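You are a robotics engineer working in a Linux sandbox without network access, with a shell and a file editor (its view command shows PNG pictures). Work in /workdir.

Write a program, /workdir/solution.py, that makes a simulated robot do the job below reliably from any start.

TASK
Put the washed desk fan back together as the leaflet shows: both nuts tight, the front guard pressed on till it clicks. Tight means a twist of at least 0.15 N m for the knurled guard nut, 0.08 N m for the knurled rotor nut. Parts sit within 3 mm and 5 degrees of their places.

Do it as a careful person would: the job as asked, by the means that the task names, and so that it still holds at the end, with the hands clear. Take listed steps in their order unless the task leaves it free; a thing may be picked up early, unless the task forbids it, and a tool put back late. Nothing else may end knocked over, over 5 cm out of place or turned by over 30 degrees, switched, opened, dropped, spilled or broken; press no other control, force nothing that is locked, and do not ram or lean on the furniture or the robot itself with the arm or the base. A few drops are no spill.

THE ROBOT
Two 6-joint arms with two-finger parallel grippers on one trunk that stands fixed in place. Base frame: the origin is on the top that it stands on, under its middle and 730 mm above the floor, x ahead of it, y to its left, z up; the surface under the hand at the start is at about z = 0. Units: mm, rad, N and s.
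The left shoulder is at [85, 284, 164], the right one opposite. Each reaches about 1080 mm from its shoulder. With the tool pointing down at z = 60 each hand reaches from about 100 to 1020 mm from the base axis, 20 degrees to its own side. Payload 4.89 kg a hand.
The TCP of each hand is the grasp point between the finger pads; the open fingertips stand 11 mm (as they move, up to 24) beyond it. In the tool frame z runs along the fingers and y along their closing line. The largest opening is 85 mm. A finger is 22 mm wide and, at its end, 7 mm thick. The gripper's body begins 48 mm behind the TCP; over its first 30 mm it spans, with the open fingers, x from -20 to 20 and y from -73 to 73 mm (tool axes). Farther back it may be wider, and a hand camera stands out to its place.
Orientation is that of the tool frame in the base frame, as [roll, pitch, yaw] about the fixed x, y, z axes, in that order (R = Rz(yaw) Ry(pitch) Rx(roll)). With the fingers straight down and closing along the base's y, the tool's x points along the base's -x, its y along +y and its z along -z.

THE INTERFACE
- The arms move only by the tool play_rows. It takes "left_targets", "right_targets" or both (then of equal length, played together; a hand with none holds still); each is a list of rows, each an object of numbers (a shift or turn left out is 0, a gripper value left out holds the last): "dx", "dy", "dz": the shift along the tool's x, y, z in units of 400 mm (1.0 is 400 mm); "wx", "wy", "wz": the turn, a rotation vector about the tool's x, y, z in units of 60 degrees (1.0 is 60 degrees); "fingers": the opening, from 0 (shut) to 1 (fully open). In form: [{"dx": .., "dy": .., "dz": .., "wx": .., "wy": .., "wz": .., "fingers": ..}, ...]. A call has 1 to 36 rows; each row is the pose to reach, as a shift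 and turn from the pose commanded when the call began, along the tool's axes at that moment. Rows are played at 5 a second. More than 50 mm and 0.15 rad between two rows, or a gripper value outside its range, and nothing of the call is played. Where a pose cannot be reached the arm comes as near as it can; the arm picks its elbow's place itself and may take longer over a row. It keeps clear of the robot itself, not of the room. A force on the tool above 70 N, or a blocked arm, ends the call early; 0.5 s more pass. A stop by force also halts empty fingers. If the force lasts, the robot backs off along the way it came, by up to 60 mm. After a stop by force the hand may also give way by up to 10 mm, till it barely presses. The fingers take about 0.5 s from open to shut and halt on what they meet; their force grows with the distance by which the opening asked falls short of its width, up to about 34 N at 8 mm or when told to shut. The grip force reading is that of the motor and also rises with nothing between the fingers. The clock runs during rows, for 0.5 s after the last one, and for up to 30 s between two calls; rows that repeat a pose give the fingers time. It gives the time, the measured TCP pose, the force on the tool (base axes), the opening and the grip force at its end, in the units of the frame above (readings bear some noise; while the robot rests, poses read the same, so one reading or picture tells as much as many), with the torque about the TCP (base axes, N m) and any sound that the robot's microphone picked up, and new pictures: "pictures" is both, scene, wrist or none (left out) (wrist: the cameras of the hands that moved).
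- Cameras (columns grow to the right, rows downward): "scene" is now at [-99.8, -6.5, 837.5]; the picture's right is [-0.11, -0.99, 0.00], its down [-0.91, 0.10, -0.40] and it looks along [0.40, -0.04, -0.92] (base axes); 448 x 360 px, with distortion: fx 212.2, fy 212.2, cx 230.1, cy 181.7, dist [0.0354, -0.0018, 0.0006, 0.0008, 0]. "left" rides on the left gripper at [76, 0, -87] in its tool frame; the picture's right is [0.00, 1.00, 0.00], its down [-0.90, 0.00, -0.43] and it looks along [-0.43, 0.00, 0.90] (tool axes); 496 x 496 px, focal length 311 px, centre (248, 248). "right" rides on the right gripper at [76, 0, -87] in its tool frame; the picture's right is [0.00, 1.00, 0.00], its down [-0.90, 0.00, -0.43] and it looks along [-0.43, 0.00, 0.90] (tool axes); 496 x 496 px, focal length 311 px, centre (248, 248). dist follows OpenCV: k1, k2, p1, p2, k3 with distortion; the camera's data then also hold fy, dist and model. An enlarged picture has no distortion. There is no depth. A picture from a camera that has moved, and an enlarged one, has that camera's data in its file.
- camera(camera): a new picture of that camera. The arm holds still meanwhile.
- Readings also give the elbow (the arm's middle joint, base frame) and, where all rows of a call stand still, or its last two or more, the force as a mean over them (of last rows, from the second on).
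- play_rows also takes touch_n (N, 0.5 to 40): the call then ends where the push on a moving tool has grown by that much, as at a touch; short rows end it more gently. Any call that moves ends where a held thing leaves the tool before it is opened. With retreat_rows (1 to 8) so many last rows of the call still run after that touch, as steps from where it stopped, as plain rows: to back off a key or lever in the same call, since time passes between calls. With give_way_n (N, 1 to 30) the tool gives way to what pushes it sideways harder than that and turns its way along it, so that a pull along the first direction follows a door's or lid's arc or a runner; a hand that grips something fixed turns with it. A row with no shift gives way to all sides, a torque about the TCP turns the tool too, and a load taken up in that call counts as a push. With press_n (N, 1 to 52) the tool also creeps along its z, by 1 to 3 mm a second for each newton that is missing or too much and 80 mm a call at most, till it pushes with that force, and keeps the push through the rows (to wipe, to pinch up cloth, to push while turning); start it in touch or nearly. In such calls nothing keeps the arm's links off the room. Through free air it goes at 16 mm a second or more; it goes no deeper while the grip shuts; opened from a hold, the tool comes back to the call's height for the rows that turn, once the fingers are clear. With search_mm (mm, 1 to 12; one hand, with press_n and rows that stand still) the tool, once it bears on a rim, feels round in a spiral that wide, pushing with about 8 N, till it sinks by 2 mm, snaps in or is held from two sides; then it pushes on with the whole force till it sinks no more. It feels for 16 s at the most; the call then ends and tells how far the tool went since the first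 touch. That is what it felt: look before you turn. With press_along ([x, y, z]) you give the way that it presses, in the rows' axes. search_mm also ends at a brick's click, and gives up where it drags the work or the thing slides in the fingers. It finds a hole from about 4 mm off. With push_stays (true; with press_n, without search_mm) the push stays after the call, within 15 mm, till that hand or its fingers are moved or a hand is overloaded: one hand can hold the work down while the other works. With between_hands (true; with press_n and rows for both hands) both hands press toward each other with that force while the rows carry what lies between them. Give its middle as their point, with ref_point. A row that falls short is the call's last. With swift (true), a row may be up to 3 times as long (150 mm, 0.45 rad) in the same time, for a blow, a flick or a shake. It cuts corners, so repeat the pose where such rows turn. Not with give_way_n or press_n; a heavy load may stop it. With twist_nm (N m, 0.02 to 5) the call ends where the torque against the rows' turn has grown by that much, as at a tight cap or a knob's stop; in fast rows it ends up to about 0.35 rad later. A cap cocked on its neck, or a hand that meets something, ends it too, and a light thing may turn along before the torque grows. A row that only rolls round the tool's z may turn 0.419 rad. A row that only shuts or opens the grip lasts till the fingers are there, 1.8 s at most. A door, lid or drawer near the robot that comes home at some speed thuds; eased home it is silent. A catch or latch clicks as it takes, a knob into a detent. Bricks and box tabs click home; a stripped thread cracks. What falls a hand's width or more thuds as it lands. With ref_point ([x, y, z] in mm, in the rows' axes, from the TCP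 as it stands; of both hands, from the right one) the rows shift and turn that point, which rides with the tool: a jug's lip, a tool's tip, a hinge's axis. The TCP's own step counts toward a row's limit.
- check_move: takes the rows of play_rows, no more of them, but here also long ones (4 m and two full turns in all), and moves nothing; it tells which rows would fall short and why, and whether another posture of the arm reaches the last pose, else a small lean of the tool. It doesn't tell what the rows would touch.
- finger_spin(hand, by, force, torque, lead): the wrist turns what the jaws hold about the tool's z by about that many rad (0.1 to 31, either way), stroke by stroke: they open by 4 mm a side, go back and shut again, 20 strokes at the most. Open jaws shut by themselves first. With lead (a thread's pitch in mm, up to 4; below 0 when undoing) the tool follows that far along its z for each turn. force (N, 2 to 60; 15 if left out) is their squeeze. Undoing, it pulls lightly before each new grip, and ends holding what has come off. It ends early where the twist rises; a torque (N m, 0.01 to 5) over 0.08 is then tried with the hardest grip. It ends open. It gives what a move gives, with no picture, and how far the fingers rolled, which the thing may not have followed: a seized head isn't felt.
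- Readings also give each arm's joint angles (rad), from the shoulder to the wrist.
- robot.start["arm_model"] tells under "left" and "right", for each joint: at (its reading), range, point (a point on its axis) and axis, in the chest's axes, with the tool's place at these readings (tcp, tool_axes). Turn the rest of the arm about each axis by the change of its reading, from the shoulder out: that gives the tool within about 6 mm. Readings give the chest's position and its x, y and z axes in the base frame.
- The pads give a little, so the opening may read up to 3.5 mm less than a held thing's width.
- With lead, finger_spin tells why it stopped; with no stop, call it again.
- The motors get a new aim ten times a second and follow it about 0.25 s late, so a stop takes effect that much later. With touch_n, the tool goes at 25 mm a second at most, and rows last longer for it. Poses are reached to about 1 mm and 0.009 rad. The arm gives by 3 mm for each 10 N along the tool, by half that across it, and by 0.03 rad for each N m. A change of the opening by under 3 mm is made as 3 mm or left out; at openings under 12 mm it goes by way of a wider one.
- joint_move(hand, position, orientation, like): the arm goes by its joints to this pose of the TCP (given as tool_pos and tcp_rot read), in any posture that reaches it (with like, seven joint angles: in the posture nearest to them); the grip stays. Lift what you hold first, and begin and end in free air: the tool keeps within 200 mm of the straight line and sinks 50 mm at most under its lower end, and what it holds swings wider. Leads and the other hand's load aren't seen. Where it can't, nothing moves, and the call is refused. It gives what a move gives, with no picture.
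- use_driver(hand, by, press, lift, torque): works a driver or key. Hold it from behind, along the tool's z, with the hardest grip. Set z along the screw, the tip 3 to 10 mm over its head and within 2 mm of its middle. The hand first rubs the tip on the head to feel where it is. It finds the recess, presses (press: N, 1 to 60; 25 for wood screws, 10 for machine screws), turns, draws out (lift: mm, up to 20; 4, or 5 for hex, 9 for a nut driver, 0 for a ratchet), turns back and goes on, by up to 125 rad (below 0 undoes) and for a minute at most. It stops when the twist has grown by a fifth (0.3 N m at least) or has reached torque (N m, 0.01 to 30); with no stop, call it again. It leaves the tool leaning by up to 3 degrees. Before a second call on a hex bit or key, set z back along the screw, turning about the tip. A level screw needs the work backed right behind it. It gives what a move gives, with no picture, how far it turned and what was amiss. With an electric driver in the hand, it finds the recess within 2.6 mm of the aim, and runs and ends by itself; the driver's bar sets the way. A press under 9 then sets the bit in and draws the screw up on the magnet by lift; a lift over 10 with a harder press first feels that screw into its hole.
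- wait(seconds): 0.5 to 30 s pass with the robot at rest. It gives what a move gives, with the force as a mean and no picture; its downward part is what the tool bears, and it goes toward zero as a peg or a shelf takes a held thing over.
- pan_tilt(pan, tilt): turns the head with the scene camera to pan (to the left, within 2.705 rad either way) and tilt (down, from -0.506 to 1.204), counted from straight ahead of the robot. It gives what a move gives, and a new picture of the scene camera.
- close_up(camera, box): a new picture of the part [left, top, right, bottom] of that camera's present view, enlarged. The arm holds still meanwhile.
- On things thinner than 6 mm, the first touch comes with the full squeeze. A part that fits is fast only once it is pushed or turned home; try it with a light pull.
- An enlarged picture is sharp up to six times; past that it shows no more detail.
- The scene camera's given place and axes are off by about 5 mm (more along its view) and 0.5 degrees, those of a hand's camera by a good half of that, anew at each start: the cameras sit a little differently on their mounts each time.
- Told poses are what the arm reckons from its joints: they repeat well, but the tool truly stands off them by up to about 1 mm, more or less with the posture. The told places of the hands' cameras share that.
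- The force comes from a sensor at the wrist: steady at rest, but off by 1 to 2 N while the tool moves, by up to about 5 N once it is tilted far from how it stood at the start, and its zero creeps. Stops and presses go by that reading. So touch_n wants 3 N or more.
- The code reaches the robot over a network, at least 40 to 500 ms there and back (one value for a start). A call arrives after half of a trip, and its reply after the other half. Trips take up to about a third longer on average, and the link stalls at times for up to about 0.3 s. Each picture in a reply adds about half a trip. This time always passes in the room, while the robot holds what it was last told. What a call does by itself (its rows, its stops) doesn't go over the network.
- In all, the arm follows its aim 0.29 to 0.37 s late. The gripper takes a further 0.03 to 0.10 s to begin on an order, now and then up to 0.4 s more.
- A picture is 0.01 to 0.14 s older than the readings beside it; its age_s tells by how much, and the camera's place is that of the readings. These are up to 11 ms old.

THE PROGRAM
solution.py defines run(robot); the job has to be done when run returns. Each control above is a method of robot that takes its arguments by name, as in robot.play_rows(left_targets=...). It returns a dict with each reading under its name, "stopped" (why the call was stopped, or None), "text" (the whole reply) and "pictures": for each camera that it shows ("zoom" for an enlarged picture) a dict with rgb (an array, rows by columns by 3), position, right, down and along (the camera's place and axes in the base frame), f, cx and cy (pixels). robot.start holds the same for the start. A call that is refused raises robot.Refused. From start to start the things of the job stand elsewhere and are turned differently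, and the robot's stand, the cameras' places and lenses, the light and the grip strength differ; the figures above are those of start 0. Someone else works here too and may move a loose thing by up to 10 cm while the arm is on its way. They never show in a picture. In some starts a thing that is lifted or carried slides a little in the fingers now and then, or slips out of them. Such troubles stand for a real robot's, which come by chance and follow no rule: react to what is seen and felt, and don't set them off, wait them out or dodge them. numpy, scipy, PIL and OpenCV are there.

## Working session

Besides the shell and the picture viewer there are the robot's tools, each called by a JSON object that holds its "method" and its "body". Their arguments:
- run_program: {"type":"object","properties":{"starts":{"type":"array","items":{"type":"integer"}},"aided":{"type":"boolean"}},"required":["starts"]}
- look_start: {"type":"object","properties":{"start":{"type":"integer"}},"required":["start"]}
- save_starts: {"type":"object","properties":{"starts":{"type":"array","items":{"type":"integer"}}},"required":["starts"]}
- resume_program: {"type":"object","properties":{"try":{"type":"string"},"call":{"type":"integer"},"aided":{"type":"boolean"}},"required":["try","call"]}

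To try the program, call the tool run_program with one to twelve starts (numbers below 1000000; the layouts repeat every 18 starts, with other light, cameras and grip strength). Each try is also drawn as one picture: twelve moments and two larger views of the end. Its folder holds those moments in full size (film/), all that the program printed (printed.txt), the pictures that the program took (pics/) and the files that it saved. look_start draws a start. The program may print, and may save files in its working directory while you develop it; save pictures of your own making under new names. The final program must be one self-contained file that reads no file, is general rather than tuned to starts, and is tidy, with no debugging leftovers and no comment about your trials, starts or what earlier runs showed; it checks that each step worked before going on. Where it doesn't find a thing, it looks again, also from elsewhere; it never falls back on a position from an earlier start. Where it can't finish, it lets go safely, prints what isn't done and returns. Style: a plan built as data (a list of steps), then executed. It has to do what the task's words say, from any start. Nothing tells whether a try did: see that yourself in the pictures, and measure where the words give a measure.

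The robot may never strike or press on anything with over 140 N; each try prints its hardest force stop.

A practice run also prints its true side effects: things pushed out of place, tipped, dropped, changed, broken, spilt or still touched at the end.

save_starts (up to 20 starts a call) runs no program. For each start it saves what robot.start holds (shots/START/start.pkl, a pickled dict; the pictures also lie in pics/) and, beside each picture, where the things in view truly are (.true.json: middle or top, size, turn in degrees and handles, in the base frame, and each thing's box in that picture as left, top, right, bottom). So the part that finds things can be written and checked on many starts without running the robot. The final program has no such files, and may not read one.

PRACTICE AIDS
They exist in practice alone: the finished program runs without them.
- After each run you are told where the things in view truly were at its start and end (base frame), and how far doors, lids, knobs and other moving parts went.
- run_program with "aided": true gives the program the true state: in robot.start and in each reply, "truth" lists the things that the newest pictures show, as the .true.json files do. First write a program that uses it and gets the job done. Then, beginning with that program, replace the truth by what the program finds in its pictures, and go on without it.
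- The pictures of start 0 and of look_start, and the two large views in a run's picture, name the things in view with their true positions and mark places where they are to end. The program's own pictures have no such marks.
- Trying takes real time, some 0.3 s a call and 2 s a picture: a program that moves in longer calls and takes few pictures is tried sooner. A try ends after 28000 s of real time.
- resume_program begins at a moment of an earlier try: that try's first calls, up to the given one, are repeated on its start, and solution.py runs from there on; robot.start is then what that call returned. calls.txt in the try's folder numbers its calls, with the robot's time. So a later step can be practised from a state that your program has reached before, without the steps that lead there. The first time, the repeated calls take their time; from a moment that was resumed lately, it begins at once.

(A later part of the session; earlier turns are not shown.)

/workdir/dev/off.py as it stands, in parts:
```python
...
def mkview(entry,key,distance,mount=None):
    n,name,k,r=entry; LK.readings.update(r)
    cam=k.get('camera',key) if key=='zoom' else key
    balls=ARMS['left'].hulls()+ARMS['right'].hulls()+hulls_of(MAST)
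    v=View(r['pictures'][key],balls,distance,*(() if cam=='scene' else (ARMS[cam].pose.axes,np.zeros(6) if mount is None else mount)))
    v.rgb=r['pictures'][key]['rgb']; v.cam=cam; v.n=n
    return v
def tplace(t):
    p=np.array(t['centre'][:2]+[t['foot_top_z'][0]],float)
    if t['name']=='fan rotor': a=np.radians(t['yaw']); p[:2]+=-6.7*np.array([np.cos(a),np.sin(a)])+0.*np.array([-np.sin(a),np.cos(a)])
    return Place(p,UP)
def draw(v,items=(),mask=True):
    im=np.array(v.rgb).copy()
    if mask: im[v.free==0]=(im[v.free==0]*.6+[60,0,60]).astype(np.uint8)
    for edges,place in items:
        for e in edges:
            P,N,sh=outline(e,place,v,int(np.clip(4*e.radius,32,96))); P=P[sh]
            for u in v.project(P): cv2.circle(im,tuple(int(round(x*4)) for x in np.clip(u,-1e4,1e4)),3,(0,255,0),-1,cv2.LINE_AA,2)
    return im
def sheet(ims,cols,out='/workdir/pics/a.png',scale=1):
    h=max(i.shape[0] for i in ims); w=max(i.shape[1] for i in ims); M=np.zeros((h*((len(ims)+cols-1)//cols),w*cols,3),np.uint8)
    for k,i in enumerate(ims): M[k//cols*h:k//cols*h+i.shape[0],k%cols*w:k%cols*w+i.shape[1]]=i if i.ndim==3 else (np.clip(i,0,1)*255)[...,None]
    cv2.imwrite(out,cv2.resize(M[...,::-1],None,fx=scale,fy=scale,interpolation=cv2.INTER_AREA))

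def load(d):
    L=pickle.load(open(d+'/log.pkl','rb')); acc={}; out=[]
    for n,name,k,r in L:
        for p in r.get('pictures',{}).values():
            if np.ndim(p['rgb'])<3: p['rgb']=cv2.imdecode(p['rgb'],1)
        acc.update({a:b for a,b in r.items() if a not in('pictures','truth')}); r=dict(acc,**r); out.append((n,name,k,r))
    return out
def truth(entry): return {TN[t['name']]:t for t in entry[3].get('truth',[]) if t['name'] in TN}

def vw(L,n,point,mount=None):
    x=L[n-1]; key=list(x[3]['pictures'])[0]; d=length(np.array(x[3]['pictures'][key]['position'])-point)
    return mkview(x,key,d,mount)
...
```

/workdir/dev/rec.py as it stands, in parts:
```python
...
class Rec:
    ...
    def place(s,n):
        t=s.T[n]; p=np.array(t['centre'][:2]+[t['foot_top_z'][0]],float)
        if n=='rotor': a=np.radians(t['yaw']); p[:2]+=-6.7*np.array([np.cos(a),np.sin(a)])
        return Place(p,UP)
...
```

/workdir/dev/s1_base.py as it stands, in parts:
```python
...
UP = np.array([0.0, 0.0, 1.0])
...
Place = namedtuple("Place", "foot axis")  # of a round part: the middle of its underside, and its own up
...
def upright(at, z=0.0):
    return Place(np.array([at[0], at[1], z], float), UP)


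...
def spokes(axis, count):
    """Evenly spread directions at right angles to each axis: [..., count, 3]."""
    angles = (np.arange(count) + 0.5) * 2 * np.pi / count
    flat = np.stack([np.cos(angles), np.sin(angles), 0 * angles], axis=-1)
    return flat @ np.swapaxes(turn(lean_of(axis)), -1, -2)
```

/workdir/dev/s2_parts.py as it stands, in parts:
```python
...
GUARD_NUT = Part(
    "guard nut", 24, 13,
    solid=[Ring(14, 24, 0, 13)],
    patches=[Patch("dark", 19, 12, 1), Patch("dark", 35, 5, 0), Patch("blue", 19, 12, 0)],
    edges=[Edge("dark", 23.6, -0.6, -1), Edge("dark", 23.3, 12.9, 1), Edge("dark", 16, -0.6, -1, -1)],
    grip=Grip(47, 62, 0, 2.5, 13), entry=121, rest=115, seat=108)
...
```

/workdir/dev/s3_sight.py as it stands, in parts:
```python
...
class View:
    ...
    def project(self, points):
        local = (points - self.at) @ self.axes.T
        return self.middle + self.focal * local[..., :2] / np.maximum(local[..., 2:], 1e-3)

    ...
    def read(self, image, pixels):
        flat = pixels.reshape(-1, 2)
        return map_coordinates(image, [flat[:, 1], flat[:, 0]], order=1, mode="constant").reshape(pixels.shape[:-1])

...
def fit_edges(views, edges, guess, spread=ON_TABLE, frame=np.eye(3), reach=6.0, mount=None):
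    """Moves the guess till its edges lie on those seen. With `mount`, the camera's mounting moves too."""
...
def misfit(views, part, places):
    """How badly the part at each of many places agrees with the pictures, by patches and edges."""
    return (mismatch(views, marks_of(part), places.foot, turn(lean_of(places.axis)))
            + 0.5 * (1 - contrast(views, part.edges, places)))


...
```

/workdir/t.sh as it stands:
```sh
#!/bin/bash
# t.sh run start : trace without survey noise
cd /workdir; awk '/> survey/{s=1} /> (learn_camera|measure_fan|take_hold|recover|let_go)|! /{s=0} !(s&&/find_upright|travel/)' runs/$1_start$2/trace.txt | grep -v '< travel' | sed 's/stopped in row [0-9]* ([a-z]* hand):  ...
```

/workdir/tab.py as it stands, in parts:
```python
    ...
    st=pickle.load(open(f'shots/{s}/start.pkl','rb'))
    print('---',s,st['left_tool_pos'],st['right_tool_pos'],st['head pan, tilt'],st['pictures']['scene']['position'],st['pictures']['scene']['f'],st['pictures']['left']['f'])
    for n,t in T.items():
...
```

View /workdir/pics/a.png

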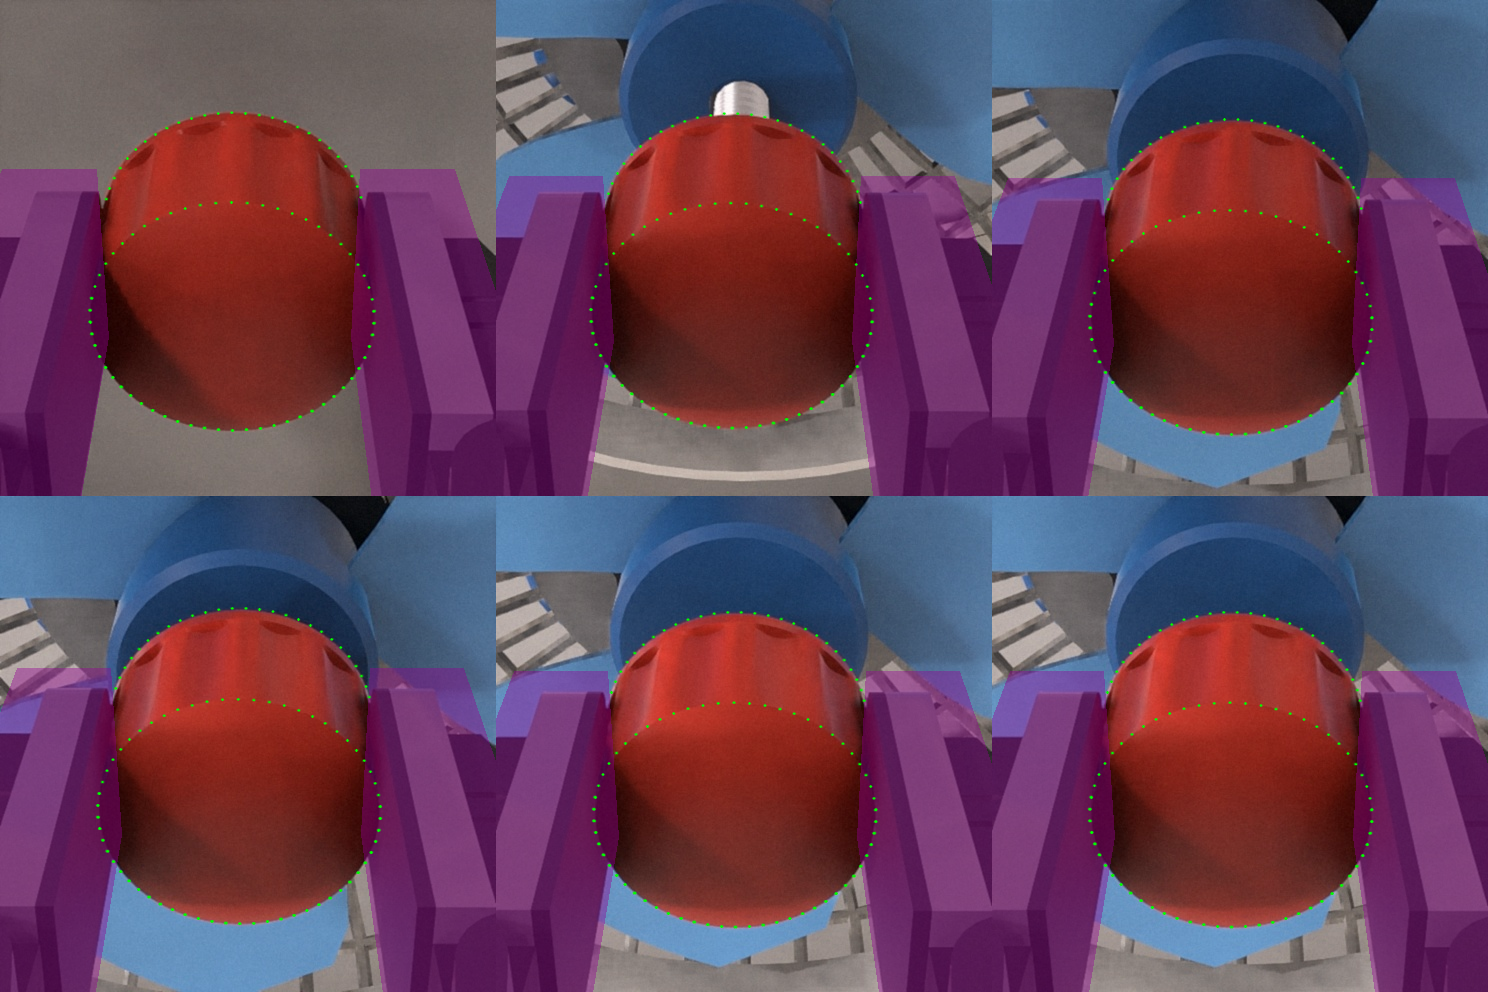

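```bash
cd /workdir && for s in 46 49 53; do echo "=== $s"; cat runs/028_start$s/trace.txt | cut -c1-190 | awk '/> attempt guard nut/{p=1} p' | head -32; grep find_surr runs/028_start$s/trace.txt; done
```

```text
=== 46
[94 t115] > attempt guard nut
[94 t115]  > survey guard nut
[97 t124]   < travel left [370. 330. 440.] lean 14 yaw -0 
[99 t124]   < find_upright stand [208.5   5.   -0. ] 0.0deg s0.73 T[208.   6.   0.] tilt 0 yaw -20.0 
[99 t124]   < find_upright guard nut [ 106.  -352.7   -0. ] 0.0deg s0.38 T[ 97. 305.   0.] tilt 0 yaw -62.0 
[99 t124]   < find_upright rotor [ 372.9 -407.1   -0. ] 0.0deg s0.73 T[ 371.7 -407.4    0. ] tilt 0 yaw -79.0 
[99 t124]   < find_upright rotor nut [332.2 354.4   0. ] 0.0deg s0.97 T[332. 353.   0.] tilt 0 yaw 40.0 
[99 t124]   < find_upright front guard [ 184.1 -202.9   -0. ] 0.0deg s0.80 T[ 184. -204.    0.] tilt 0 yaw -94.0 
[99 t124] ! attempt the guard nut is out of reach
[99 t124] > let_go 
[101 t127]  < travel left [370. 330. 440.] lean 14 yaw -0 
[103 t129]  < travel right [ 370. -350.  440.] lean 18 yaw -0 
[103 t129] > attempt guard nut
[103 t129]  > survey guard nut
[105 t129]   < find_upright stand [208.6   5.3  -0. ] 0.0deg s0.74 T[208.   6.   0.] tilt 0 yaw -20.0 
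[105 t129]   < find_upright guard nut [ 105.7 -447.3    0. ] 0.0deg s0.44 T[ 97. 305.   0.] tilt 0 yaw -62.0 
[105 t129]   < find_upright rotor [ 372.6 -407.3   -0. ] 0.0deg s0.75 T[ 371.7 -407.4    0. ] tilt 0 yaw -79.0 
[105 t129]   < find_upright rotor nut [332.3 354.2   0. ] 0.0deg s0.97 T[332. 353.   0.] tilt 0 yaw 40.0 
[105 t129]   < find_upright front guard [ 184.1 -202.8   -0. ] 0.0deg s0.78 T[ 184. -204.    0.] tilt 0 yaw -94.0 
[105 t129] ! attempt the guard nut is out of reach
[105 t129] > let_go 
[107 t133]  < travel left [370. 330. 440.] lean 14 yaw -0 
[109 t134]  < travel right [ 370. -350.  440.] lean 18 yaw -0 
[109 t134] > attempt guard nut
[109 t134]  > survey guard nut
[111 t134]   < find_upright stand [208.7   5.4  -0. ] 0.0deg s0.74 T[208.   6.   0.] tilt 0 yaw -20.0 
[111 t134]   < find_upright guard nut [513.3 473.6   0. ] 0.0deg s0.44 T[ 97. 305.   0.] tilt 0 yaw -62.0 
[111 t134]   < find_upright rotor [ 372.8 -406.8    0. ] 0.0deg s0.76 T[ 371.7 -407.4    0. ] tilt 0 yaw -79.0 
[111 t134]   < find_upright rotor nut [332.2 354.1   0. ] 0.0deg s0.97 T[332. 353.   0.] tilt 0 yaw 40.0 
[111 t134]   < find_upright front guard [ 184.2 -202.8   -0. ] 0.0deg s0.79 T[ 184. -204.    0.] tilt 0 yaw -94.0 
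[111 t134] ! attempt the guard nut is out of reach
[111 t134] > let_go 
[8 t7]   < find_surroundings [419.8 224.7   0. ] wall 582.0 
=== 49
[94 t156] > attempt guard nut
[94 t156]  > survey guard nut
[96 t164]   < travel left [370. 330. 440.] lean 14 yaw -0 
[98 t164]   < find_upright stand [314.8  54.1  -0. ] 0.0deg s0.68 T[315.  52.   0.] tilt 0 yaw -79.0 
[98 t164]   < find_upright guard nut [445.4 145.2   0. ] 0.0deg s0.51 T[302. 404.   0.] tilt 0 yaw 165.0 
[98 t164]   < find_upright rotor [ 318.1 -338.6    0. ] 0.0deg s0.73 T[ 316.6 -338.8    0. ] tilt 0 yaw -113.0 
[98 t164]   < find_upright rotor nut [392.8 420.7   0. ] 0.0deg s0.97 T[392. 419.   0.] tilt 0 yaw -78.0 
[98 t164]   < find_upright front guard [ 279.7 -136.2    0. ] 0.0deg s0.72 T[ 279. -136.    0.] tilt 0 yaw -1.0 
[98 t164] ! attempt the guard nut is out of reach
[98 t164] > let_go 
[100 t170]  < travel left [370. 330. 440.] lean 14 yaw -0 
[102 t172]  < travel right [ 370. -350.  440.] lean 18 yaw -0 
[102 t172] > attempt guard nut
[102 t172]  > survey guard nut
[104 t172]   < find_upright stand [314.5  51.8  -0. ] 0.0deg s0.55 T[315.  52.   0.] tilt 0 yaw -79.0 
[104 t172]   < find_upright guard nut [444.8 145.6   0. ] 0.0deg s0.50 T[302. 404.   0.] tilt 0 yaw 165.0 
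[104 t172]   < find_upright rotor [ 317.9 -339.     0. ] 0.0deg s0.66 T[ 316.6 -338.8    0. ] tilt 0 yaw -113.0 
[104 t172]   < find_upright rotor nut [392.8 420.6   0. ] 0.0deg s0.97 T[392. 419.   0.] tilt 0 yaw -78.0 
[104 t172]   < find_upright front guard [ 279.3 -135.8    0. ] 0.0deg s0.72 T[ 279. -136.    0.] tilt 0 yaw -1.0 
[104 t172] ! attempt the guard nut is out of reach
[104 t172] > let_go 
[106 t178]  < travel left [370. 330. 440.] lean 14 yaw -0 
[108 t180]  < travel right [ 370. -350.  440.] lean 18 yaw -0 
[108 t180] > attempt guard nut
[108 t180]  > survey guard nut
[110 t180]   < find_upright stand [314.9  54.   -0. ] 0.0deg s0.63 T[315.  52.   0.] tilt 0 yaw -79.0 
[110 t180]   < find_upright guard nut [444.9 143.5   0. ] 0.0deg s0.45 T[302. 404.   0.] tilt 0 yaw 165.0 
[110 t180]   < find_upright rotor [ 318.1 -338.7    0. ] 0.0deg s0.70 T[ 316.6 -338.8    0. ] tilt 0 yaw -113.0 
[110 t180]   < find_upright rotor nut [392.7 420.6   0. ] 0.0deg s0.97 T[392. 419.   0.] tilt 0 yaw -78.0 
[110 t180]   < find_upright front guard [ 279.6 -136.1    0. ] 0.0deg s0.72 T[ 279. -136.    0.] tilt 0 yaw -1.0 
[110 t180] ! attempt the guard nut is out of reach
[110 t180] > let_go 
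[8 t10]   < find_surroundings [438.4 280.1  -0. ] wall 634.0 
=== 53
[96 t124] > attempt guard nut
[96 t124]  > survey guard nut
[98 t131]   < travel left [370. 330. 440.] lean 14 yaw -0 
[100 t131]   < find_upright stand [368.7 -11.7  -0. ] 0.0deg s0.68 T[368. -11.   0.] tilt 0 yaw 144.0 
[100 t131]   < find_upright guard nut [261.4 351.3  -0. ] 0.0deg s0.40 T[255. 343.   0.] tilt 0 yaw -66.0 
[100 t131]   < find_upright rotor [ 437.8 -447.4    0. ] 0.0deg s0.86 T[ 438.2 -447.5    0. ] tilt 0 yaw -55.0 
[100 t131]   < find_upright rotor nut [418.3 357.7   0. ] 0.0deg s0.97 T[417. 358.   0.] tilt 0 yaw -48.0 
[100 t131]   < find_upright front guard [ 440.9 -236.     0. ] 0.0deg s0.80 T[ 440. -236.    0.] tilt 0 yaw 86.0 
[100 t131]  > measure_fan right guard nut
[102 t140]   < travel right [368.7 -11.7 205. ] lean 0 yaw 124 
[107 t148]   < travel right [368.7 -11.7 205. ] lean 0 yaw -48 
[109 t148]   < find_near stand [367.3 -10.5  -0. ] 0.0deg s0.77 T[368. -11.   0.] tilt 0 yaw 144.0 
[109 t148]  > take_hold right guard nut
[113 t157]    REFUSED play_rows row 1 steps farther than a row can; nothing moved
[113 t157]   ! travel play_rows was refused: row 1 steps farther than a row can; nothing moved
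[113 t157]  ! take_hold play_rows was refused: row 1 steps farther than a row can; nothing moved
[113 t157] ! attempt play_rows was refused: row 1 steps farther than a row can; nothing moved
[113 t157] > let_go 
[115 t159]  < travel left [370. 330. 440.] lean 14 yaw -0 
[117 t162]  ! travel the right arm has no clear way
[117 t162] > attempt guard nut
[117 t162]  > survey guard nut
[118 t164]   ! travel the right arm has no clear way
[120 t164]   < find_upright stand None T[368. -11.   0.] tilt 0 yaw 144.0 
[120 t164]   < find_upright stand None T[368. -11.   0.] tilt 0 yaw 144.0 
[120 t164]   < find_upright guard nut [255.1 344.2   0. ] 0.0deg s0.65 T[255. 343.   0.] tilt 0 yaw -66.0 
[120 t164]   < find_upright rotor [327.5  23.9   0. ] 0.0deg s0.48 T[ 438.2 -447.5    0. ] tilt 0 yaw -55.0 
[120 t164]   < find_upright rotor nut [417.8 358.2  -0. ] 0.0deg s0.97 T[417. 358.   0.] tilt 0 yaw -48.0 
[120 t164]   < find_upright front guard None T[ 440. -236.    0.] tilt 0 yaw 86.0 
[121 t164]    short left hand would fall short: row 1, 2, 3, 4, 5, 6, 7, 8, 9, 10, 11, 12, 13, 14, 15 (row 1: the arm would meet the other arm; short by 11.0 mm and 0.035 rad; another postur
[121 t164]   ! travel the left arm has no clear way
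[121 t164]   ! travel the right arm has no clear way
[8 t8]   < find_surroundings [522.1 142.2  -0. ] wall 574.0 
```

```bash
cd /workdir && echo 48; ./t.sh 028 48 180 | awk '/> attempt guard nut/{p=1} p' | head -60; echo 52;  cat runs/028_start52/trace.txt | cut -c1-190 | awk '/> attempt front/{p=1} p' | grep -v 'find_upright' | head -70
```

```text
48
[96 t120] > attempt guard nut
[96 t120]  > survey guard nut
[100 t127]  > measure_fan right guard nut
[110 t145]   < find_near stand [355.4  61.1   0. ] 0.0deg s0.75 T[355.  61.   0.] tilt 0 yaw -106.0 
[110 t145]  > take_hold right guard nut
[115 t169]   < find_near guard nut [267.5 391.3  -0. ] 0.0deg s0.79 T[268. 391.   0.] tilt 0 yaw -62.0 
[118 t172]   < find_near guard nut [267.6 390.6  -0. ] 0.0deg s0.57 T[268. 391.   0.] tilt 0 yaw -62.0 
[120 t175]   < find_near guard nut [267.6 390.4  -0. ] 0.0deg s0.61 T[268. 391.   0.] tilt 0 yaw -62.0 
[123 t179]   < find_near guard nut [266.8 390.3  35.1] 0.2deg s0.86 T[267. 391.  35.] tilt 0 yaw -61.0 
[123 t179]  < measure_load in hand [ 1.2  0.4 24.1] [-0.3 -0.1] open 46.4 
[123 t179]  > put_on right guard nut
[123 t179]   > carry right [355.4  61.1 115. ] 187
[125 t195]     stop stopped in row 4 (right hand): the held thing left the tool; the comma [289.5 345.9  58.9] [-0.2, -0.4, -0.1] yaw -129.2
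[125 t195]    ! travel the guard nut left the fingers
[125 t195]   ! carry the guard nut left the fingers
[125 t195]  ! put_on the guard nut left the fingers
[125 t195] ! attempt the guard nut left the fingers
[125 t195] > let_go 
[129 t200]  ! travel the right arm has no clear way
[129 t200] > attempt guard nut
[129 t200]  > survey guard nut
[130 t202]   ! travel the right arm has no clear way
[132 t202]   < find_upright stand None T[355.  61.   0.] tilt 0 yaw -106.0 
[132 t202]   < find_upright stand None T[355.  61.   0.] tilt 0 yaw -106.0 
[132 t202]   < find_upright guard nut [270.  385.1   0. ] 0.0deg s0.69 T[270. 385.   0.] tilt 0 yaw -66.0 
[132 t202]   < find_upright rotor None T[ 294.8 -372.7    0. ] tilt 0 yaw 136.0 
[132 t202]   < find_upright rotor nut [379.2 418.8   0. ] 0.0deg s0.95 T[378. 419.   0.] tilt 0 yaw -68.0 
[132 t202]   < find_upright front guard None T[ 300. -139.    0.] tilt 0 yaw -85.0 
[134 t206]   ! travel the right arm has no clear way
[136 t206]   < find_upright stand [347.1  58.7  -0. ] 0.0deg s0.49 T[355.  61.   0.] tilt 0 yaw -106.0 
[136 t206]   < find_upright guard nut [270. 385.   0.] 0.0deg s0.71 T[270. 385.   0.] tilt 0 yaw -66.0 
[136 t206]   < find_upright rotor [ 295.9 -144.4   -0. ] 0.0deg s0.57 T[ 294.8 -372.7    0. ] tilt 0 yaw 136.0 
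[136 t206]   < find_upright rotor nut [379.  418.7   0. ] 0.0deg s0.98 T[378. 419.   0.] tilt 0 yaw -68.0 
[136 t206]   < find_upright front guard [ 300.1 -140.9   -0. ] 0.0deg s0.80 T[ 300. -139.    0.] tilt 0 yaw -85.0 
[136 t206]  > measure_fan right guard nut
[146 t222]   < find_near stand [348.3  58.5  -0. ] 0.0deg s0.26 T[355.  61.   0.] tilt 0 yaw -106.0 
[146 t222]  ! measure_fan the fan is not where it was
[146 t222] ! attempt the fan is not where it was
[146 t222] > let_go 
[153 t236] > attempt guard nut
[153 t236]  > survey guard nut
[155 t236]  > measure_fan right guard nut
[165 t254]   < find_near stand [355.6  61.   -0. ] 0.0deg s0.75 T[355.  61.   0.] tilt 0 yaw -106.0 
[165 t254]  > take_hold right guard nut
[169 t271]   < find_near guard nut [270.1 384.9   0. ] 0.0deg s0.68 T[270. 385.   0.] tilt 0 yaw -66.0 
[171 t274]   < find_near guard nut [270.  385.2  -0. ] 0.0deg s0.70 T[270. 385.   0.] tilt 0 yaw -66.0 
[174 t278]   < find_near guard nut [269.5 379.1  34.6] 0.0deg s0.87 T[270. 380.  34.] tilt 0 yaw -65.0 
[174 t278]  < measure_load in hand [ 2.5  0.5 24.7] [-8.7 -0.1] open 47.2 
[174 t278]  > put_on right guard nut
[174 t278]   > carry right [355.6  61.  115. ] 187
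[176 t282]     HEARD thud
[176 t282]     stop stopped in row 13 (right hand): the held thing left the tool; the comm [327.2 239.7 211.7] [-0.1, -0.2, -0.2] yaw -117.8
[176 t282]    ! travel the guard nut left the fingers
[176 t282]   ! carry the guard nut left the fingers
[176 t282]  ! put_on the guard nut left the fingers
[176 t282] ! attempt the guard nut left the fingers
[176 t282] > let_go 
[182 t292] > let_go 
52
[297 t860] > attempt front guard
[297 t860]  > survey front guard
[299 t865]   < travel left [370. 330. 440.] lean 14 yaw -0 
[301 t865]  > measure_fan right front guard
[304 t875]   < travel right [318.6   4.6 205. ] lean 0 yaw 129 
[309 t884]   < travel right [318.6   4.6 205. ] lean 0 yaw -43 
[311 t884]   < find_near stand [318.8   4.1  -0. ] 0.0deg s0.91 T[319.   4.   0.] tilt 0 yaw 81.0 
[311 t884]  > take_hold right front guard
[314 t891]   < travel right [ 317.1 -181.8  103. ] lean 0 yaw -30 
[316 t891]   < find_near front guard [ 316.9 -182.4    0. ] 0.0deg s0.76 T[ 317. -182.    0.] tilt 0 yaw -83.0 
[319 t896]   < find_near front guard [ 317.  -182.2    0. ] 0.0deg s0.72 T[ 317. -182.    0.] tilt 0 yaw -83.0 
[323 t901]   < find_near front guard [ 316.9 -182.3   34.9] 0.5deg s0.76 T[ 317. -182.   34.] tilt 0 yaw -83.0 
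[323 t901]  < measure_load in hand [-0.6 -0.5 68.5] [0.5 0.2] open 42.8 
[323 t901]  > put_on right front guard
[323 t901]   > carry right [318.8   4.1 139. ] 195
[323 t901]    ! travel the right arm has no clear way
[323 t901]   ! carry the right arm has no clear way
[323 t901]  ! put_on the right arm has no clear way
[323 t901] ! attempt the right arm has no clear way
[323 t901] > let_go 
[325 t934]  < travel left [370. 330. 440.] lean 14 yaw -0 
[325 t934]  > put_down right
[325 t934]   > carry right [ 317.  -182.2    0. ] 35
[327 t936]    < travel right [ 317.1 -182.   103.5] lean 1 yaw -30 
[329 t936]    < find_near front guard [ 317.  -181.6   35.5] 0.1deg s0.76 T[ 317. -181.   34.] tilt 0 yaw -83.0 
[329 t936]   < measure_load in hand [-0.7 -0.5 68.3] [0.6 0.3] open 42.8 
[331 t943]   stop stopped in row 5 (right hand): the force on the tool changed by as muc [ 317.7 -181.9   68.5] [-0.9, 1.1, 3.0] yaw 149.9
[331 t943]   > release right front guard [ 317.7 -182.2    0. ] 0.0deg
[337 t953]  < travel right [ 370. -350.  440.] lean 18 yaw -0 
[337 t953] > attempt front guard
[337 t953]  > survey front guard
[339 t953]  > measure_fan right front guard
[343 t964]   < travel right [318.7   4.7 205. ] lean 0 yaw 129 
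[348 t973]   < travel right [318.7   4.7 205. ] lean 0 yaw -43 
[350 t973]   < find_near stand [318.8   4.4   0. ] 0.0deg s0.91 T[319.   4.   0.] tilt 0 yaw 81.0 
[350 t973]  > take_hold right front guard
[353 t980]   < travel right [ 317.8 -181.7  103. ] lean 0 yaw -30 
[355 t980]   < find_near front guard [ 317.7 -182.4   -0. ] 0.0deg s0.76 T[ 318. -182.    0.] tilt 0 yaw -83.0 
[358 t984]   < find_near front guard [ 317.6 -182.2   -0. ] 0.0deg s0.73 T[ 318. -182.    0.] tilt 0 yaw -83.0 
[364 t992]   < find_near front guard [ 318.1 -182.2   34.6] 0.5deg s0.76 T[ 318. -182.   35.] tilt 0 yaw -83.0 
[364 t992]  < measure_load in hand [-0.6 -0.5 68.3] [0.5 0. ] open 42.8 
[364 t992]  > put_on right front guard
[364 t992]   > carry right [318.8   4.4 139. ] 195
[364 t992]    ! travel the right arm has no clear way
[364 t992]   ! carry the right arm has no clear way
[364 t992]  ! put_on the right arm has no clear way
[364 t992] ! attempt the right arm has no clear way
[364 t992] > let_go 
[366 t1025]  < travel left [370. 330. 440.] lean 14 yaw -0 
[366 t1025]  > put_down right
[366 t1025]   > carry right [ 317.6 -182.2   -0. ] 35
[368 t1028]    < travel right [ 317.7 -181.7  103.3] lean 1 yaw -15 
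[370 t1028]    < find_near front guard [ 317.8 -181.9   35. ] 0.4deg s0.76 T[ 318. -181.   35.] tilt 0 yaw -68.0 
[370 t1028]   < measure_load in hand [-0.4 -0.3 68.2] [0.5 0. ] open 42.8 
[372 t1034]   stop stopped in row 5 (right hand): the force on the tool changed by as muc [ 317.9 -181.9   68.5] [0.3, 0.3, 1.1] yaw 164.7
[372 t1034]   > release right front guard [ 317.7 -182.1    0. ] 0.0deg
[379 t1045]  < travel right [ 370. -350.  440.] lean 18 yaw -0 
[379 t1045] > attempt front guard
[379 t1045]  > survey front guard
[381 t1045]  > measure_fan right front guard
[385 t1056]   < travel right [318.6   4.7 205. ] lean 0 yaw 129 
[390 t1066]   < travel right [318.6   4.7 205. ] lean 0 yaw -43 
[392 t1066]   < find_near stand [318.8   4.4   0. ] 0.0deg s0.90 T[319.   4.   0.] tilt 0 yaw 81.0 
[392 t1066]  > take_hold right front guard
[395 t1073]   < travel right [ 317.9 -181.7  103. ] lean 0 yaw -30 
[397 t1073]   < find_near front guard [ 317.7 -182.3   -0. ] 0.0deg s0.76 T[ 318. -182.    0.] tilt 0 yaw -68.0 
[400 t1078]   < find_near front guard [ 317.7 -182.2    0. ] 0.0deg s0.72 T[ 318. -182.    0.] tilt 0 yaw -68.0 
[405 t1084]   < find_near front guard [ 318.  -183.    34.4] 0.5deg s0.75 T[ 318. -182.   34.] tilt 0 yaw -68.0 
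[405 t1084]  < measure_load in hand [-0.8 -0.4 69.4] [ 0.4 -0.1] open 42.8 
[405 t1084]  > put_on right front guard
```

```bash
cd /workdir && cat > dev/t31.py <<'E'
exec(open('/workdir/dev/off.py').read())
ims=[]
for s,n,p in ((46,98,[97,305,6]),(49,97,[302,404,6]),(53,99,[255,343,6])):
    L=load(f'runs/028_start{s}')
    v=vw(L,n,np.array([370.,330,0])); im=draw(v); u=v.project(np.array(p,float)); cv2.circle(im,tuple(int(x) for x in u),25,(0,255,0),1)
    ims.append(im)
    print(s,u,v.cam, misfit([v],GUARD_NUT,Place(np.array([p],float)*[1,1,0],UP[None])))
for s,n,p in ((46,98,[97,305,6]),(49,97,[302,404,6]),(53,99,[255,343,6])):
    L=load(f'runs/028_start{s}'); ims.append(vw(L,n,np.array([370.,330,0])).looks['dark'])
sheet(ims,3)
E
python3 dev/t31.py; ls runs/028_start46/film | head -20
```

```text
46 [228.33  42.1 ] left [0.56]
49 [290.88 176.53] left [0.59]
53 [255.87 147.27] left [0.55]
00_0s.png
01_7s.png
02_23s.png
03_36s.png
04_51s.png
05_66s.png
06_71s.png
07_85s.png
08_99s.png
09_114s.png
10_129s.png
11_143s.png
```

View /workdir/pics/a.png

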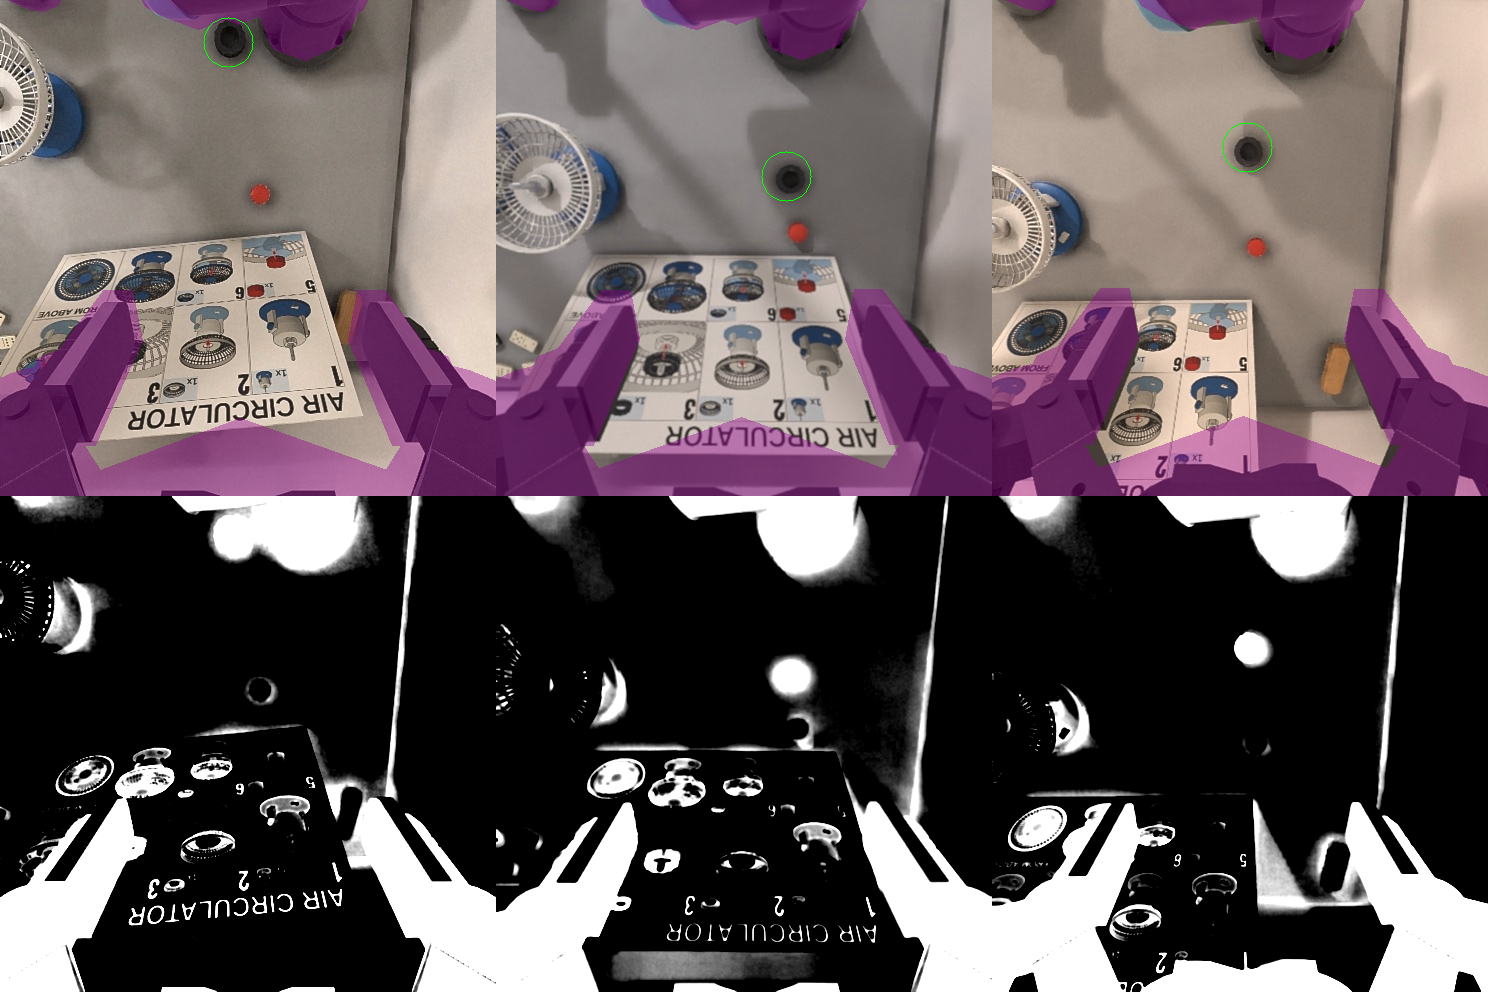

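View /workdir/runs/028_start46/film.png

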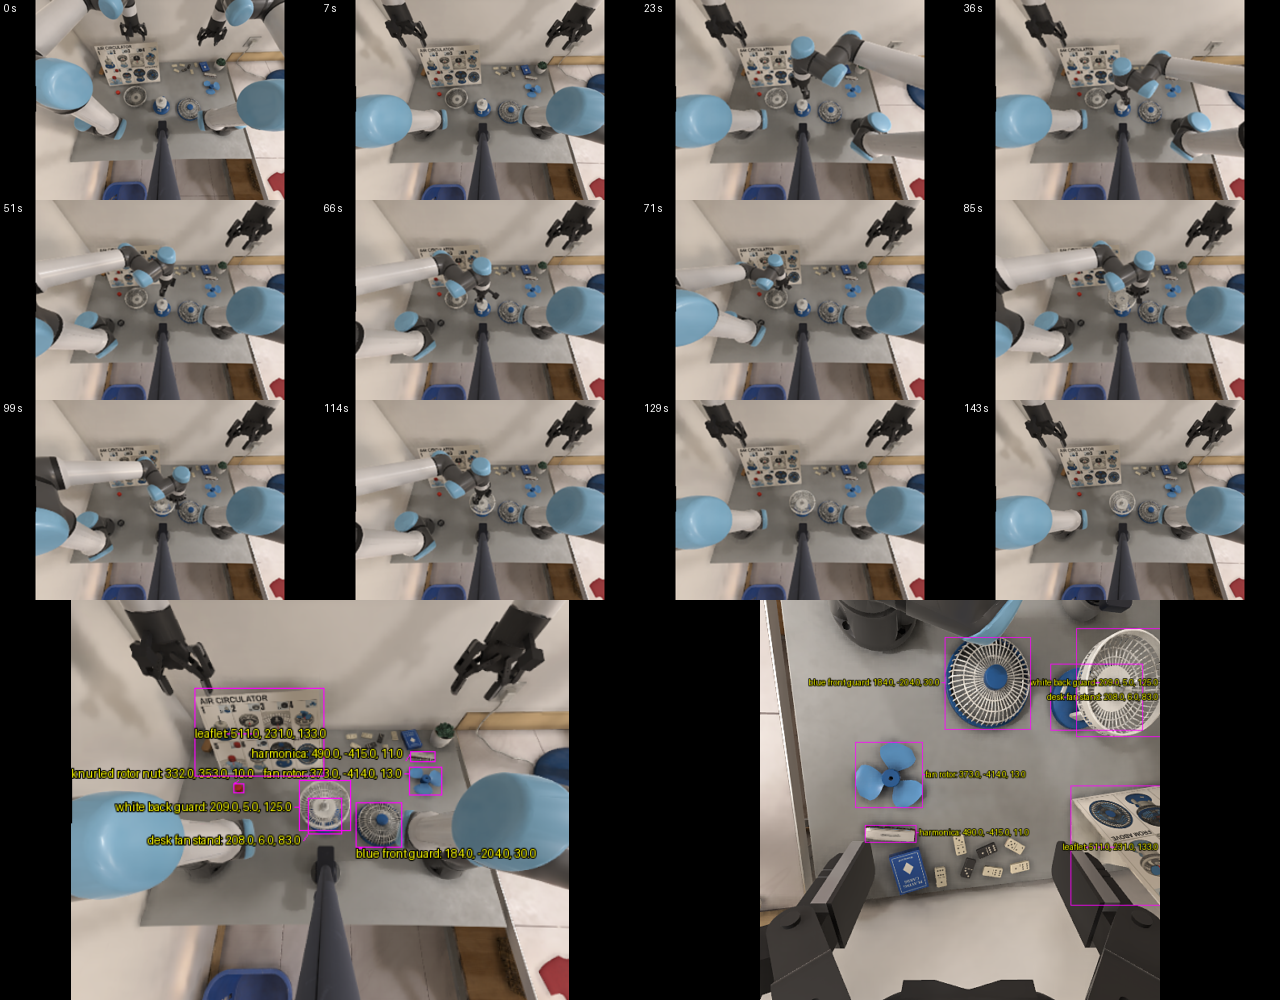

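```bash
cd /workdir && cat dev/tsurvey.py; cat > dev/t32.py <<'E'
exec(open('/workdir/dev/off.py').read())
rows=[]
for d in sorted(glob.glob('runs/01[56]*')+glob.glob('runs/02[48]*')):
    if not os.path.exists(d+'/log.pkl'): continue
    L=load(d); k=0
    for x in L:
        if x[1]=='camera' and x[2]['camera']=='left' and x[3]['left_tool_pos'][2]>400:
            t=truth(x).get('guard nut')
            if not t or t['foot_top_z'][0]>3: continue
            v=mkview(x,'left',530); p=tplace(t).foot; li=v.shades['light'][0]
            f=fit_edges([v],GUARD_NUT.edges,upright(p),reach=4); p=f.place.foot
            r=[np.percentile(v.read(li,v.project(p+z*UP+R*spokes(UP,24))),q) for R,z,q in((19,12,50),(19,12,90),(8,0,50),(30,5,50),(35,5,50),(35,5,10),(45,0,50),(45,0,10))]
            print(d[5:],x[0],np.array(r),round(f.support,2)); k+=1
            if k==1: break
E
python3 dev/t32.py
```

```text
exec(open('/workdir/dev/off.py').read())
for d in sorted(sum((glob.glob(p) for p in sys.argv[2:]),[])):
    L=load(d); Z=[mkview(x,'zoom',900) for x in L if x[1]=='close_up' and x[2]['camera']=='scene'][:1]; T0=truth([x for x in L if x[1]=='close_up' and x[2]['camera']=='scene'][0]); L=[x for x in L if x[1]=='camera' and x[2].get('tag','survey')=='survey'][:2]; T=dict(T0)
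    for x in L: T.update(truth(x))
    V=[mkview(x,k,500) for x in L for k in x[3]['pictures']]
    t0=time.time(); lf=find_leaflet(Z[0],V); t=T['leaflet']; a=np.radians(t['yaw']+90)
    f=np.array(t['centre'][:2])-96.5*np.array([np.cos(a),np.sin(a)])
    s=f"{d[-2:]} leaf {None if lf is None else (lf.at[:2]-f).round(0)} {None if lf is None else round(np.degrees(turn_between(np.eye(3),lf.axes)[2]-a),1)} wall {find_left_wall(V[0],500)}"
    if lf is not None:
        for v in V: v.hide_leaflet(lf)
    F=[]
    for n,p in PARTS.items():
        if n not in T: s+=' | -'; continue
        fit=find_upright(V,p); tp=tplace(T[n]); e=misfit(V,p,Place((fit.place if fit else tp).foot[None],UP[None]))[0]
        s+=f" | {n[:7]} "+(f"MISS {e:.2f} {fit_edges(V,p.edges,tp).support:.2f}" if fit is None else f"{length(fit.place.foot-tp.foot):.1f} {e:.2f} {fit.support:.2f}")
        if fit: F.append((p.edges,fit.place))
    print(s,f'{time.time()-t0:.1f}s')
    if d.endswith(sys.argv[1]): sheet([draw(v,F) for v in V]+[v.looks['wires'] for v in V],4)
024_start36 5 [0.29 0.3  0.17 0.65 0.7  0.55 0.79 0.71] 0.71
024_start41 5 [0.37 0.39 0.22 0.73 0.82 0.68 0.92 0.8 ] 0.76
024_start43 5 [0.35 0.37 0.28 0.63 0.75 0.64 0.85 0.61] 0.78
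028_start44 5 [0.38 0.4  0.27 0.7  0.81 0.67 0.94 0.65] 0.82
028_start45 5 [0.33 0.34 0.23 0.73 0.81 0.65 0.89 0.83] 0.7
028_start46 5 [0.26 0.28 0.17 0.53 0.62 0.48 0.75 0.45] 0.68
028_start47 5 [0.34 0.36 0.26 0.61 0.7  0.45 0.83 0.37] 0.71
028_start48 5 [0.34 0.37 0.27 0.6  0.72 0.65 0.87 0.71] 0.67
028_start49 5 [0.29 0.31 0.16 0.57 0.65 0.58 0.73 0.69] 0.65
028_start50 5 [0.37 0.41 0.26 0.66 0.74 0.7  0.94 0.79] 0.75
028_start51 5 [0.33 0.36 0.23 0.79 0.89 0.7  0.97 0.86] 0.68
028_start52 5 [0.34 0.37 0.23 0.77 0.87 0.72 0.96 0.87] 0.68
028_start53 5 [0.34 0.37 0.22 0.73 0.82 0.64 0.95 0.78] 0.68
028_start54 5 [0.33 0.36 0.19 0.72 0.82 0.64 0.88 0.8 ] 0.72
028_start55 5 [0.37 0.39 0.24 0.76 0.83 0.68 0.9  0.85] 0.77
```

```bash
cd /workdir && cat dev/e16.py; head -c 300 dev/start.py; echo; sed -n 292,300p runs/028_start50/calls.txt | cut -c1-160; python3 - <<'E'
exec(open('/workdir/dev/off.py').read())
L=load('runs/028_start53')
for x in L[109:113]: print(x[0],x[1],x[3].get('text','')[:50].replace('\n',' | '),x[3]['right_tool_pos'],x[3]['stopped'], len(x[2].get('right_targets',[])))
print(L[111][3]['text'][:900])
for s in range(18):
    import json
    T={}
    for d in glob.glob(f'runs/01[56]_start*'):
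        if int(d.split('start')[1])%18==s:
            for x in load(d)[:9]: T.update(truth(x))
    print(s,{n:t['centre'][:2] for n,t in T.items()})
E
```

```text
def run(robot):
    REC[0]=rec=Rec(robot); rec.start=dict(pickle.loads(START),**robot.start); job=Job(rec); arm=job.arms[0]; link=job.link
    N='guard nut' if arm.pose.at[2]<160 else 'rotor nut'
    def st(tag,n=3):
        T=[arm.reading('torque')[2]];F=[]
        for _ in range(n): r=link.ask('wait',seconds=0.5); T.append(r['left_torque'][2]); F.append(r['left_force'])
        link.ask('camera',camera='left'); nut=rec.T[N]; s=rec.T['stand']; b=rec.T['back guard' if N=='guard nut' else 'rotor']
        print(tag,f"hand {np.degrees(arm.reading('tcp_rot')[2]):.1f} z {arm.pose.at[2]} op {arm.reading('opening')} nut {nut['yaw']} under {b['yaw']} stand {s['yaw']} {s['centre'][:2]} T",T,'F',np.mean(F,0),np.std(F,0))
    st('open'); arm.set_fingers(0); st('shut')
    if N=='rotor nut':
      for k in range(12):
        at,axes=arm.pose; arm.play([Pose(at,turn(-0.07*UP)@axes)]*2); st(f'step{k}')
    else:
      at,axes=arm.pose
      r=link.ask('play_rows',**arm.rows([Pose(at,turn(-0.02*max(k-3,0)*UP)@axes) for k in range(1,28)]),press_n=10,twist_nm=0.25); print(r['stopped']); st('turned')
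      arm.set_fingers(62); st('open')
START=b'\x80\x04\x95\xed\x06\x00\x00\x00\x00\x00\x00}\x94(\x8c\tarm_model\x94}\x94(\x8c\x04left\x94}\x94(\x8c\x02at\x94]\x94(G\xbf\xc7o~=\x1c\xc1\x01G\xbf\xc3\xaeh]\xb7k<G\x00\x00\x00\x00\x00\x00\x00\x00G?\xfb\x10\xab\xb4NP\xc6G?\xf8\x9c\xff\xeb\x07JwG?\xf9&A\xb3(\xb6\xd8G\xbf\xc7d\x069\xd5\xe4\xa4e
292 574.3 s play_rows
293 576.0 s play_rows
294 576.2 s close_up
295 577.8 s play_rows
296 579.0 s play_rows
297 580.2 s play_rows
298 582.0 s play_rows
299 582.2 s close_up
300 583.8 s play_rows
110 play_rows clock: 151.6 | left_tool_pos: [369.5, 329.9, 440.1] |  [369.1, -11.8, 204.8] None 2
111 check_move every row is in reach [369.1, -11.8, 204.8] None 28
112 play_rows clock: 157.3 | left_tool_pos: [369.5, 329.9, 440.0] |  [261.0, 343.7, 205.8] None 24
113 play_rows clock: 157.3 | left_tool_pos: [369.5, 329.9, 440.0] |  [261.0, 343.7, 205.8] None 2
clock: 157.3
left_tool_pos: [369.5, 329.9, 440.0]
left_tcp_rot: [-3.142, -0.249, -3.142]
left_force: [0.0, -0.2, -0.7]
left_torque: [0.03, 0.02, -0.03]
left_opening: 85.2
left_finger_force: 0.1
left_joint angles: [-0.12, -0.269, 0.0, 1.515, 0.998, 1.6, -0.117]
left_elbow: [-50.9, 399.1, 574.0]
right_tool_pos: [261.0, 343.7, 205.8]
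right_tcp_rot: [3.141, 0.0, -2.369]
right_force: [0.0, 0.0, 0.4]
right_torque: [0.02, 0.0, 0.0]
right_opening: 62.0
right_finger_force: 0.1
right_joint angles: [1.143, 0.744, 0.0, 0.902, 1.646, 1.571, 0.368]
right_elbow: [173.0, -156.2, 477.1]
right hand out of reach, approached as far as the arm can: row 21 (row 21: the arm would meet the other arm; short by 7.0 mm and 0.017 rad)
right joints allow a turn about the tool's z of: [2.618, -3.316]
chest position: [-0.1, 0.0, 163.8]
chest axes: [[1.0, 0.0001, 0.0], [-0.0001, 1.0, 0.0], [0.0, 0.0, 1.0]]
head pan, ti
0 {'stand': [326.0, 62.0], 'back guard': [265.0, 250.0], 'rotor': [215.0, -360.0], 'guard nut': [119.0, 276.0], 'rotor nut': [269.0, 405.0], 'front guard': [234.0, -133.0], 'leaflet': [524.0, 255.0]}
1 {'stand': [260.0, 127.0], 'back guard': [225.0, 304.0], 'rotor': [137.0, -270.0], 'guard nut': [197.0, 496.0], 'rotor nut': [279.0, 487.0], 'front guard': [269.0, -68.0], 'leaflet': [519.0, 254.0]}
2 {'stand': [323.0, 64.0], 'back guard': [290.0, 245.0], 'rotor': [382.0, -373.0], 'rotor nut': [370.0, 433.0], 'front guard': [328.0, -142.0], 'leaflet': [525.0, 265.0], 'guard nut': [140.0, 302.0]}
3 {'stand': [215.0, 7.0], 'back guard': [272.0, 208.0], 'rotor': [214.0, -400.0], 'guard nut': [112.0, 230.0], 'rotor nut': [293.0, 381.0], 'front guard': [307.0, -182.0], 'leaflet': [485.0, 160.0]}
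4 {'stand': [209.0, -51.0], 'back guard': [195.0, 150.0], 'rotor': [224.0, -460.0], 'guard nut': [250.0, 327.0], 'rotor nut': [361.0, 295.0], 'front guard': [260.0, -248.0], 'leaflet': [506.0, 199.0]}
5 {'stand': [470.0, -84.0], 'back guard': [318.0, 296.0], 'rotor': [396.0, -298.0], 'guard nut': [297.0, 460.0], 'rotor nut': [390.0, 429.0], 'front guard': [234.0, -63.0], 'leaflet': [543.0, 344.0]}
6 {'stand': [233.0, -25.0], 'back guard': [265.0, 150.0], 'rotor': [375.0, -504.0], 'guard nut': [221.0, 308.0], 'rotor nut': [300.0, 351.0], 'front guard': [292.0, -280.0], 'leaflet': [490.0, 172.0]}
7 {'stand': [258.0, 107.0], 'back guard': [265.0, 300.0], 'rotor': [352.0, -346.0], 'guard nut': [187.0, 453.0], 'rotor nut': [328.0, 457.0], 'front guard': [271.0, -109.0], 'leaflet': [484.0, 278.0]}
8 {'stand': [292.0, 114.0], 'back guard': [265.0, 300.0], 'rotor': [213.0, -330.0], 'rotor nut': [330.0, 425.0], 'front guard': [202.0, -99.0], 'leaflet': [512.0, 326.0], 'guard nut': [185.0, 459.0]}
9 {'stand': [359.0, 13.0], 'back guard': [341.0, 199.0], 'rotor': [426.0, -425.0], 'guard nut': [181.0, 294.0], 'rotor nut': [383.0, 398.0], 'front guard': [428.0, -197.0], 'leaflet': [625.0, 197.0]}
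10 {'stand': [208.0, 6.0], 'back guard': [288.0, 207.0], 'rotor': [373.0, -414.0], 'rotor nut': [332.0, 353.0], 'front guard': [184.0, -204.0], 'leaflet': [511.0, 231.0], 'guard nut': [97.0, 305.0]}
11 {'stand': [256.0, 64.0], 'back guard': [185.0, 237.0], 'rotor': [299.0, -370.0], 'rotor nut': [267.0, 386.0], 'front guard': [172.0, -139.0], 'leaflet': [461.0, 255.0], 'guard nut': [177.0, 434.0]}
12 {'stand': [355.0, 61.0], 'back guard': [257.0, 256.0], 'rotor': [290.0, -368.0], 'guard nut': [268.0, 391.0], 'rotor nut': [379.0, 419.0], 'front guard': [300.0, -139.0], 'leaflet': [566.0, 242.0]}
13 {'stand': [315.0, 53.0], 'back guard': [234.0, 263.0], 'rotor': [314.0, -345.0], 'guard nut': [302.0, 404.0], 'rotor nut': [392.0, 419.0], 'front guard': [279.0, -136.0], 'leaflet': [529.0, 274.0]}
14 {'stand': [290.0, 103.0], 'back guard': [233.0, 303.0], 'rotor': [245.0, -348.0], 'guard nut': [245.0, 432.0], 'rotor nut': [329.0, 477.0], 'front guard': [184.0, -108.0], 'leaflet': [504.0, 285.0]}
15 {'stand': [380.0, -6.0], 'back guard': [335.0, 210.0], 'rotor': [341.0, -449.0], 'guard nut': [198.0, 329.0], 'rotor nut': [399.0, 378.0], 'front guard': [363.0, -219.0], 'leaflet': [613.0, 216.0]}
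16 {'stand': [328.0, 10.0], 'back guard': [343.0, 206.0], 'rotor': [423.0, -383.0], 'guard nut': [222.0, 347.0], 'rotor nut': [440.0, 351.0], 'front guard': [317.0, -182.0], 'leaflet': [601.0, 184.0]}
17 {'stand': [368.0, -11.0], 'back guard': [360.0, 199.0], 'rotor': [442.0, -453.0], 'guard nut': [255.0, 343.0], 'rotor nut': [417.0, 358.0], 'front guard': [440.0, -237.0], 'leaflet': [613.0, 140.0]}
```

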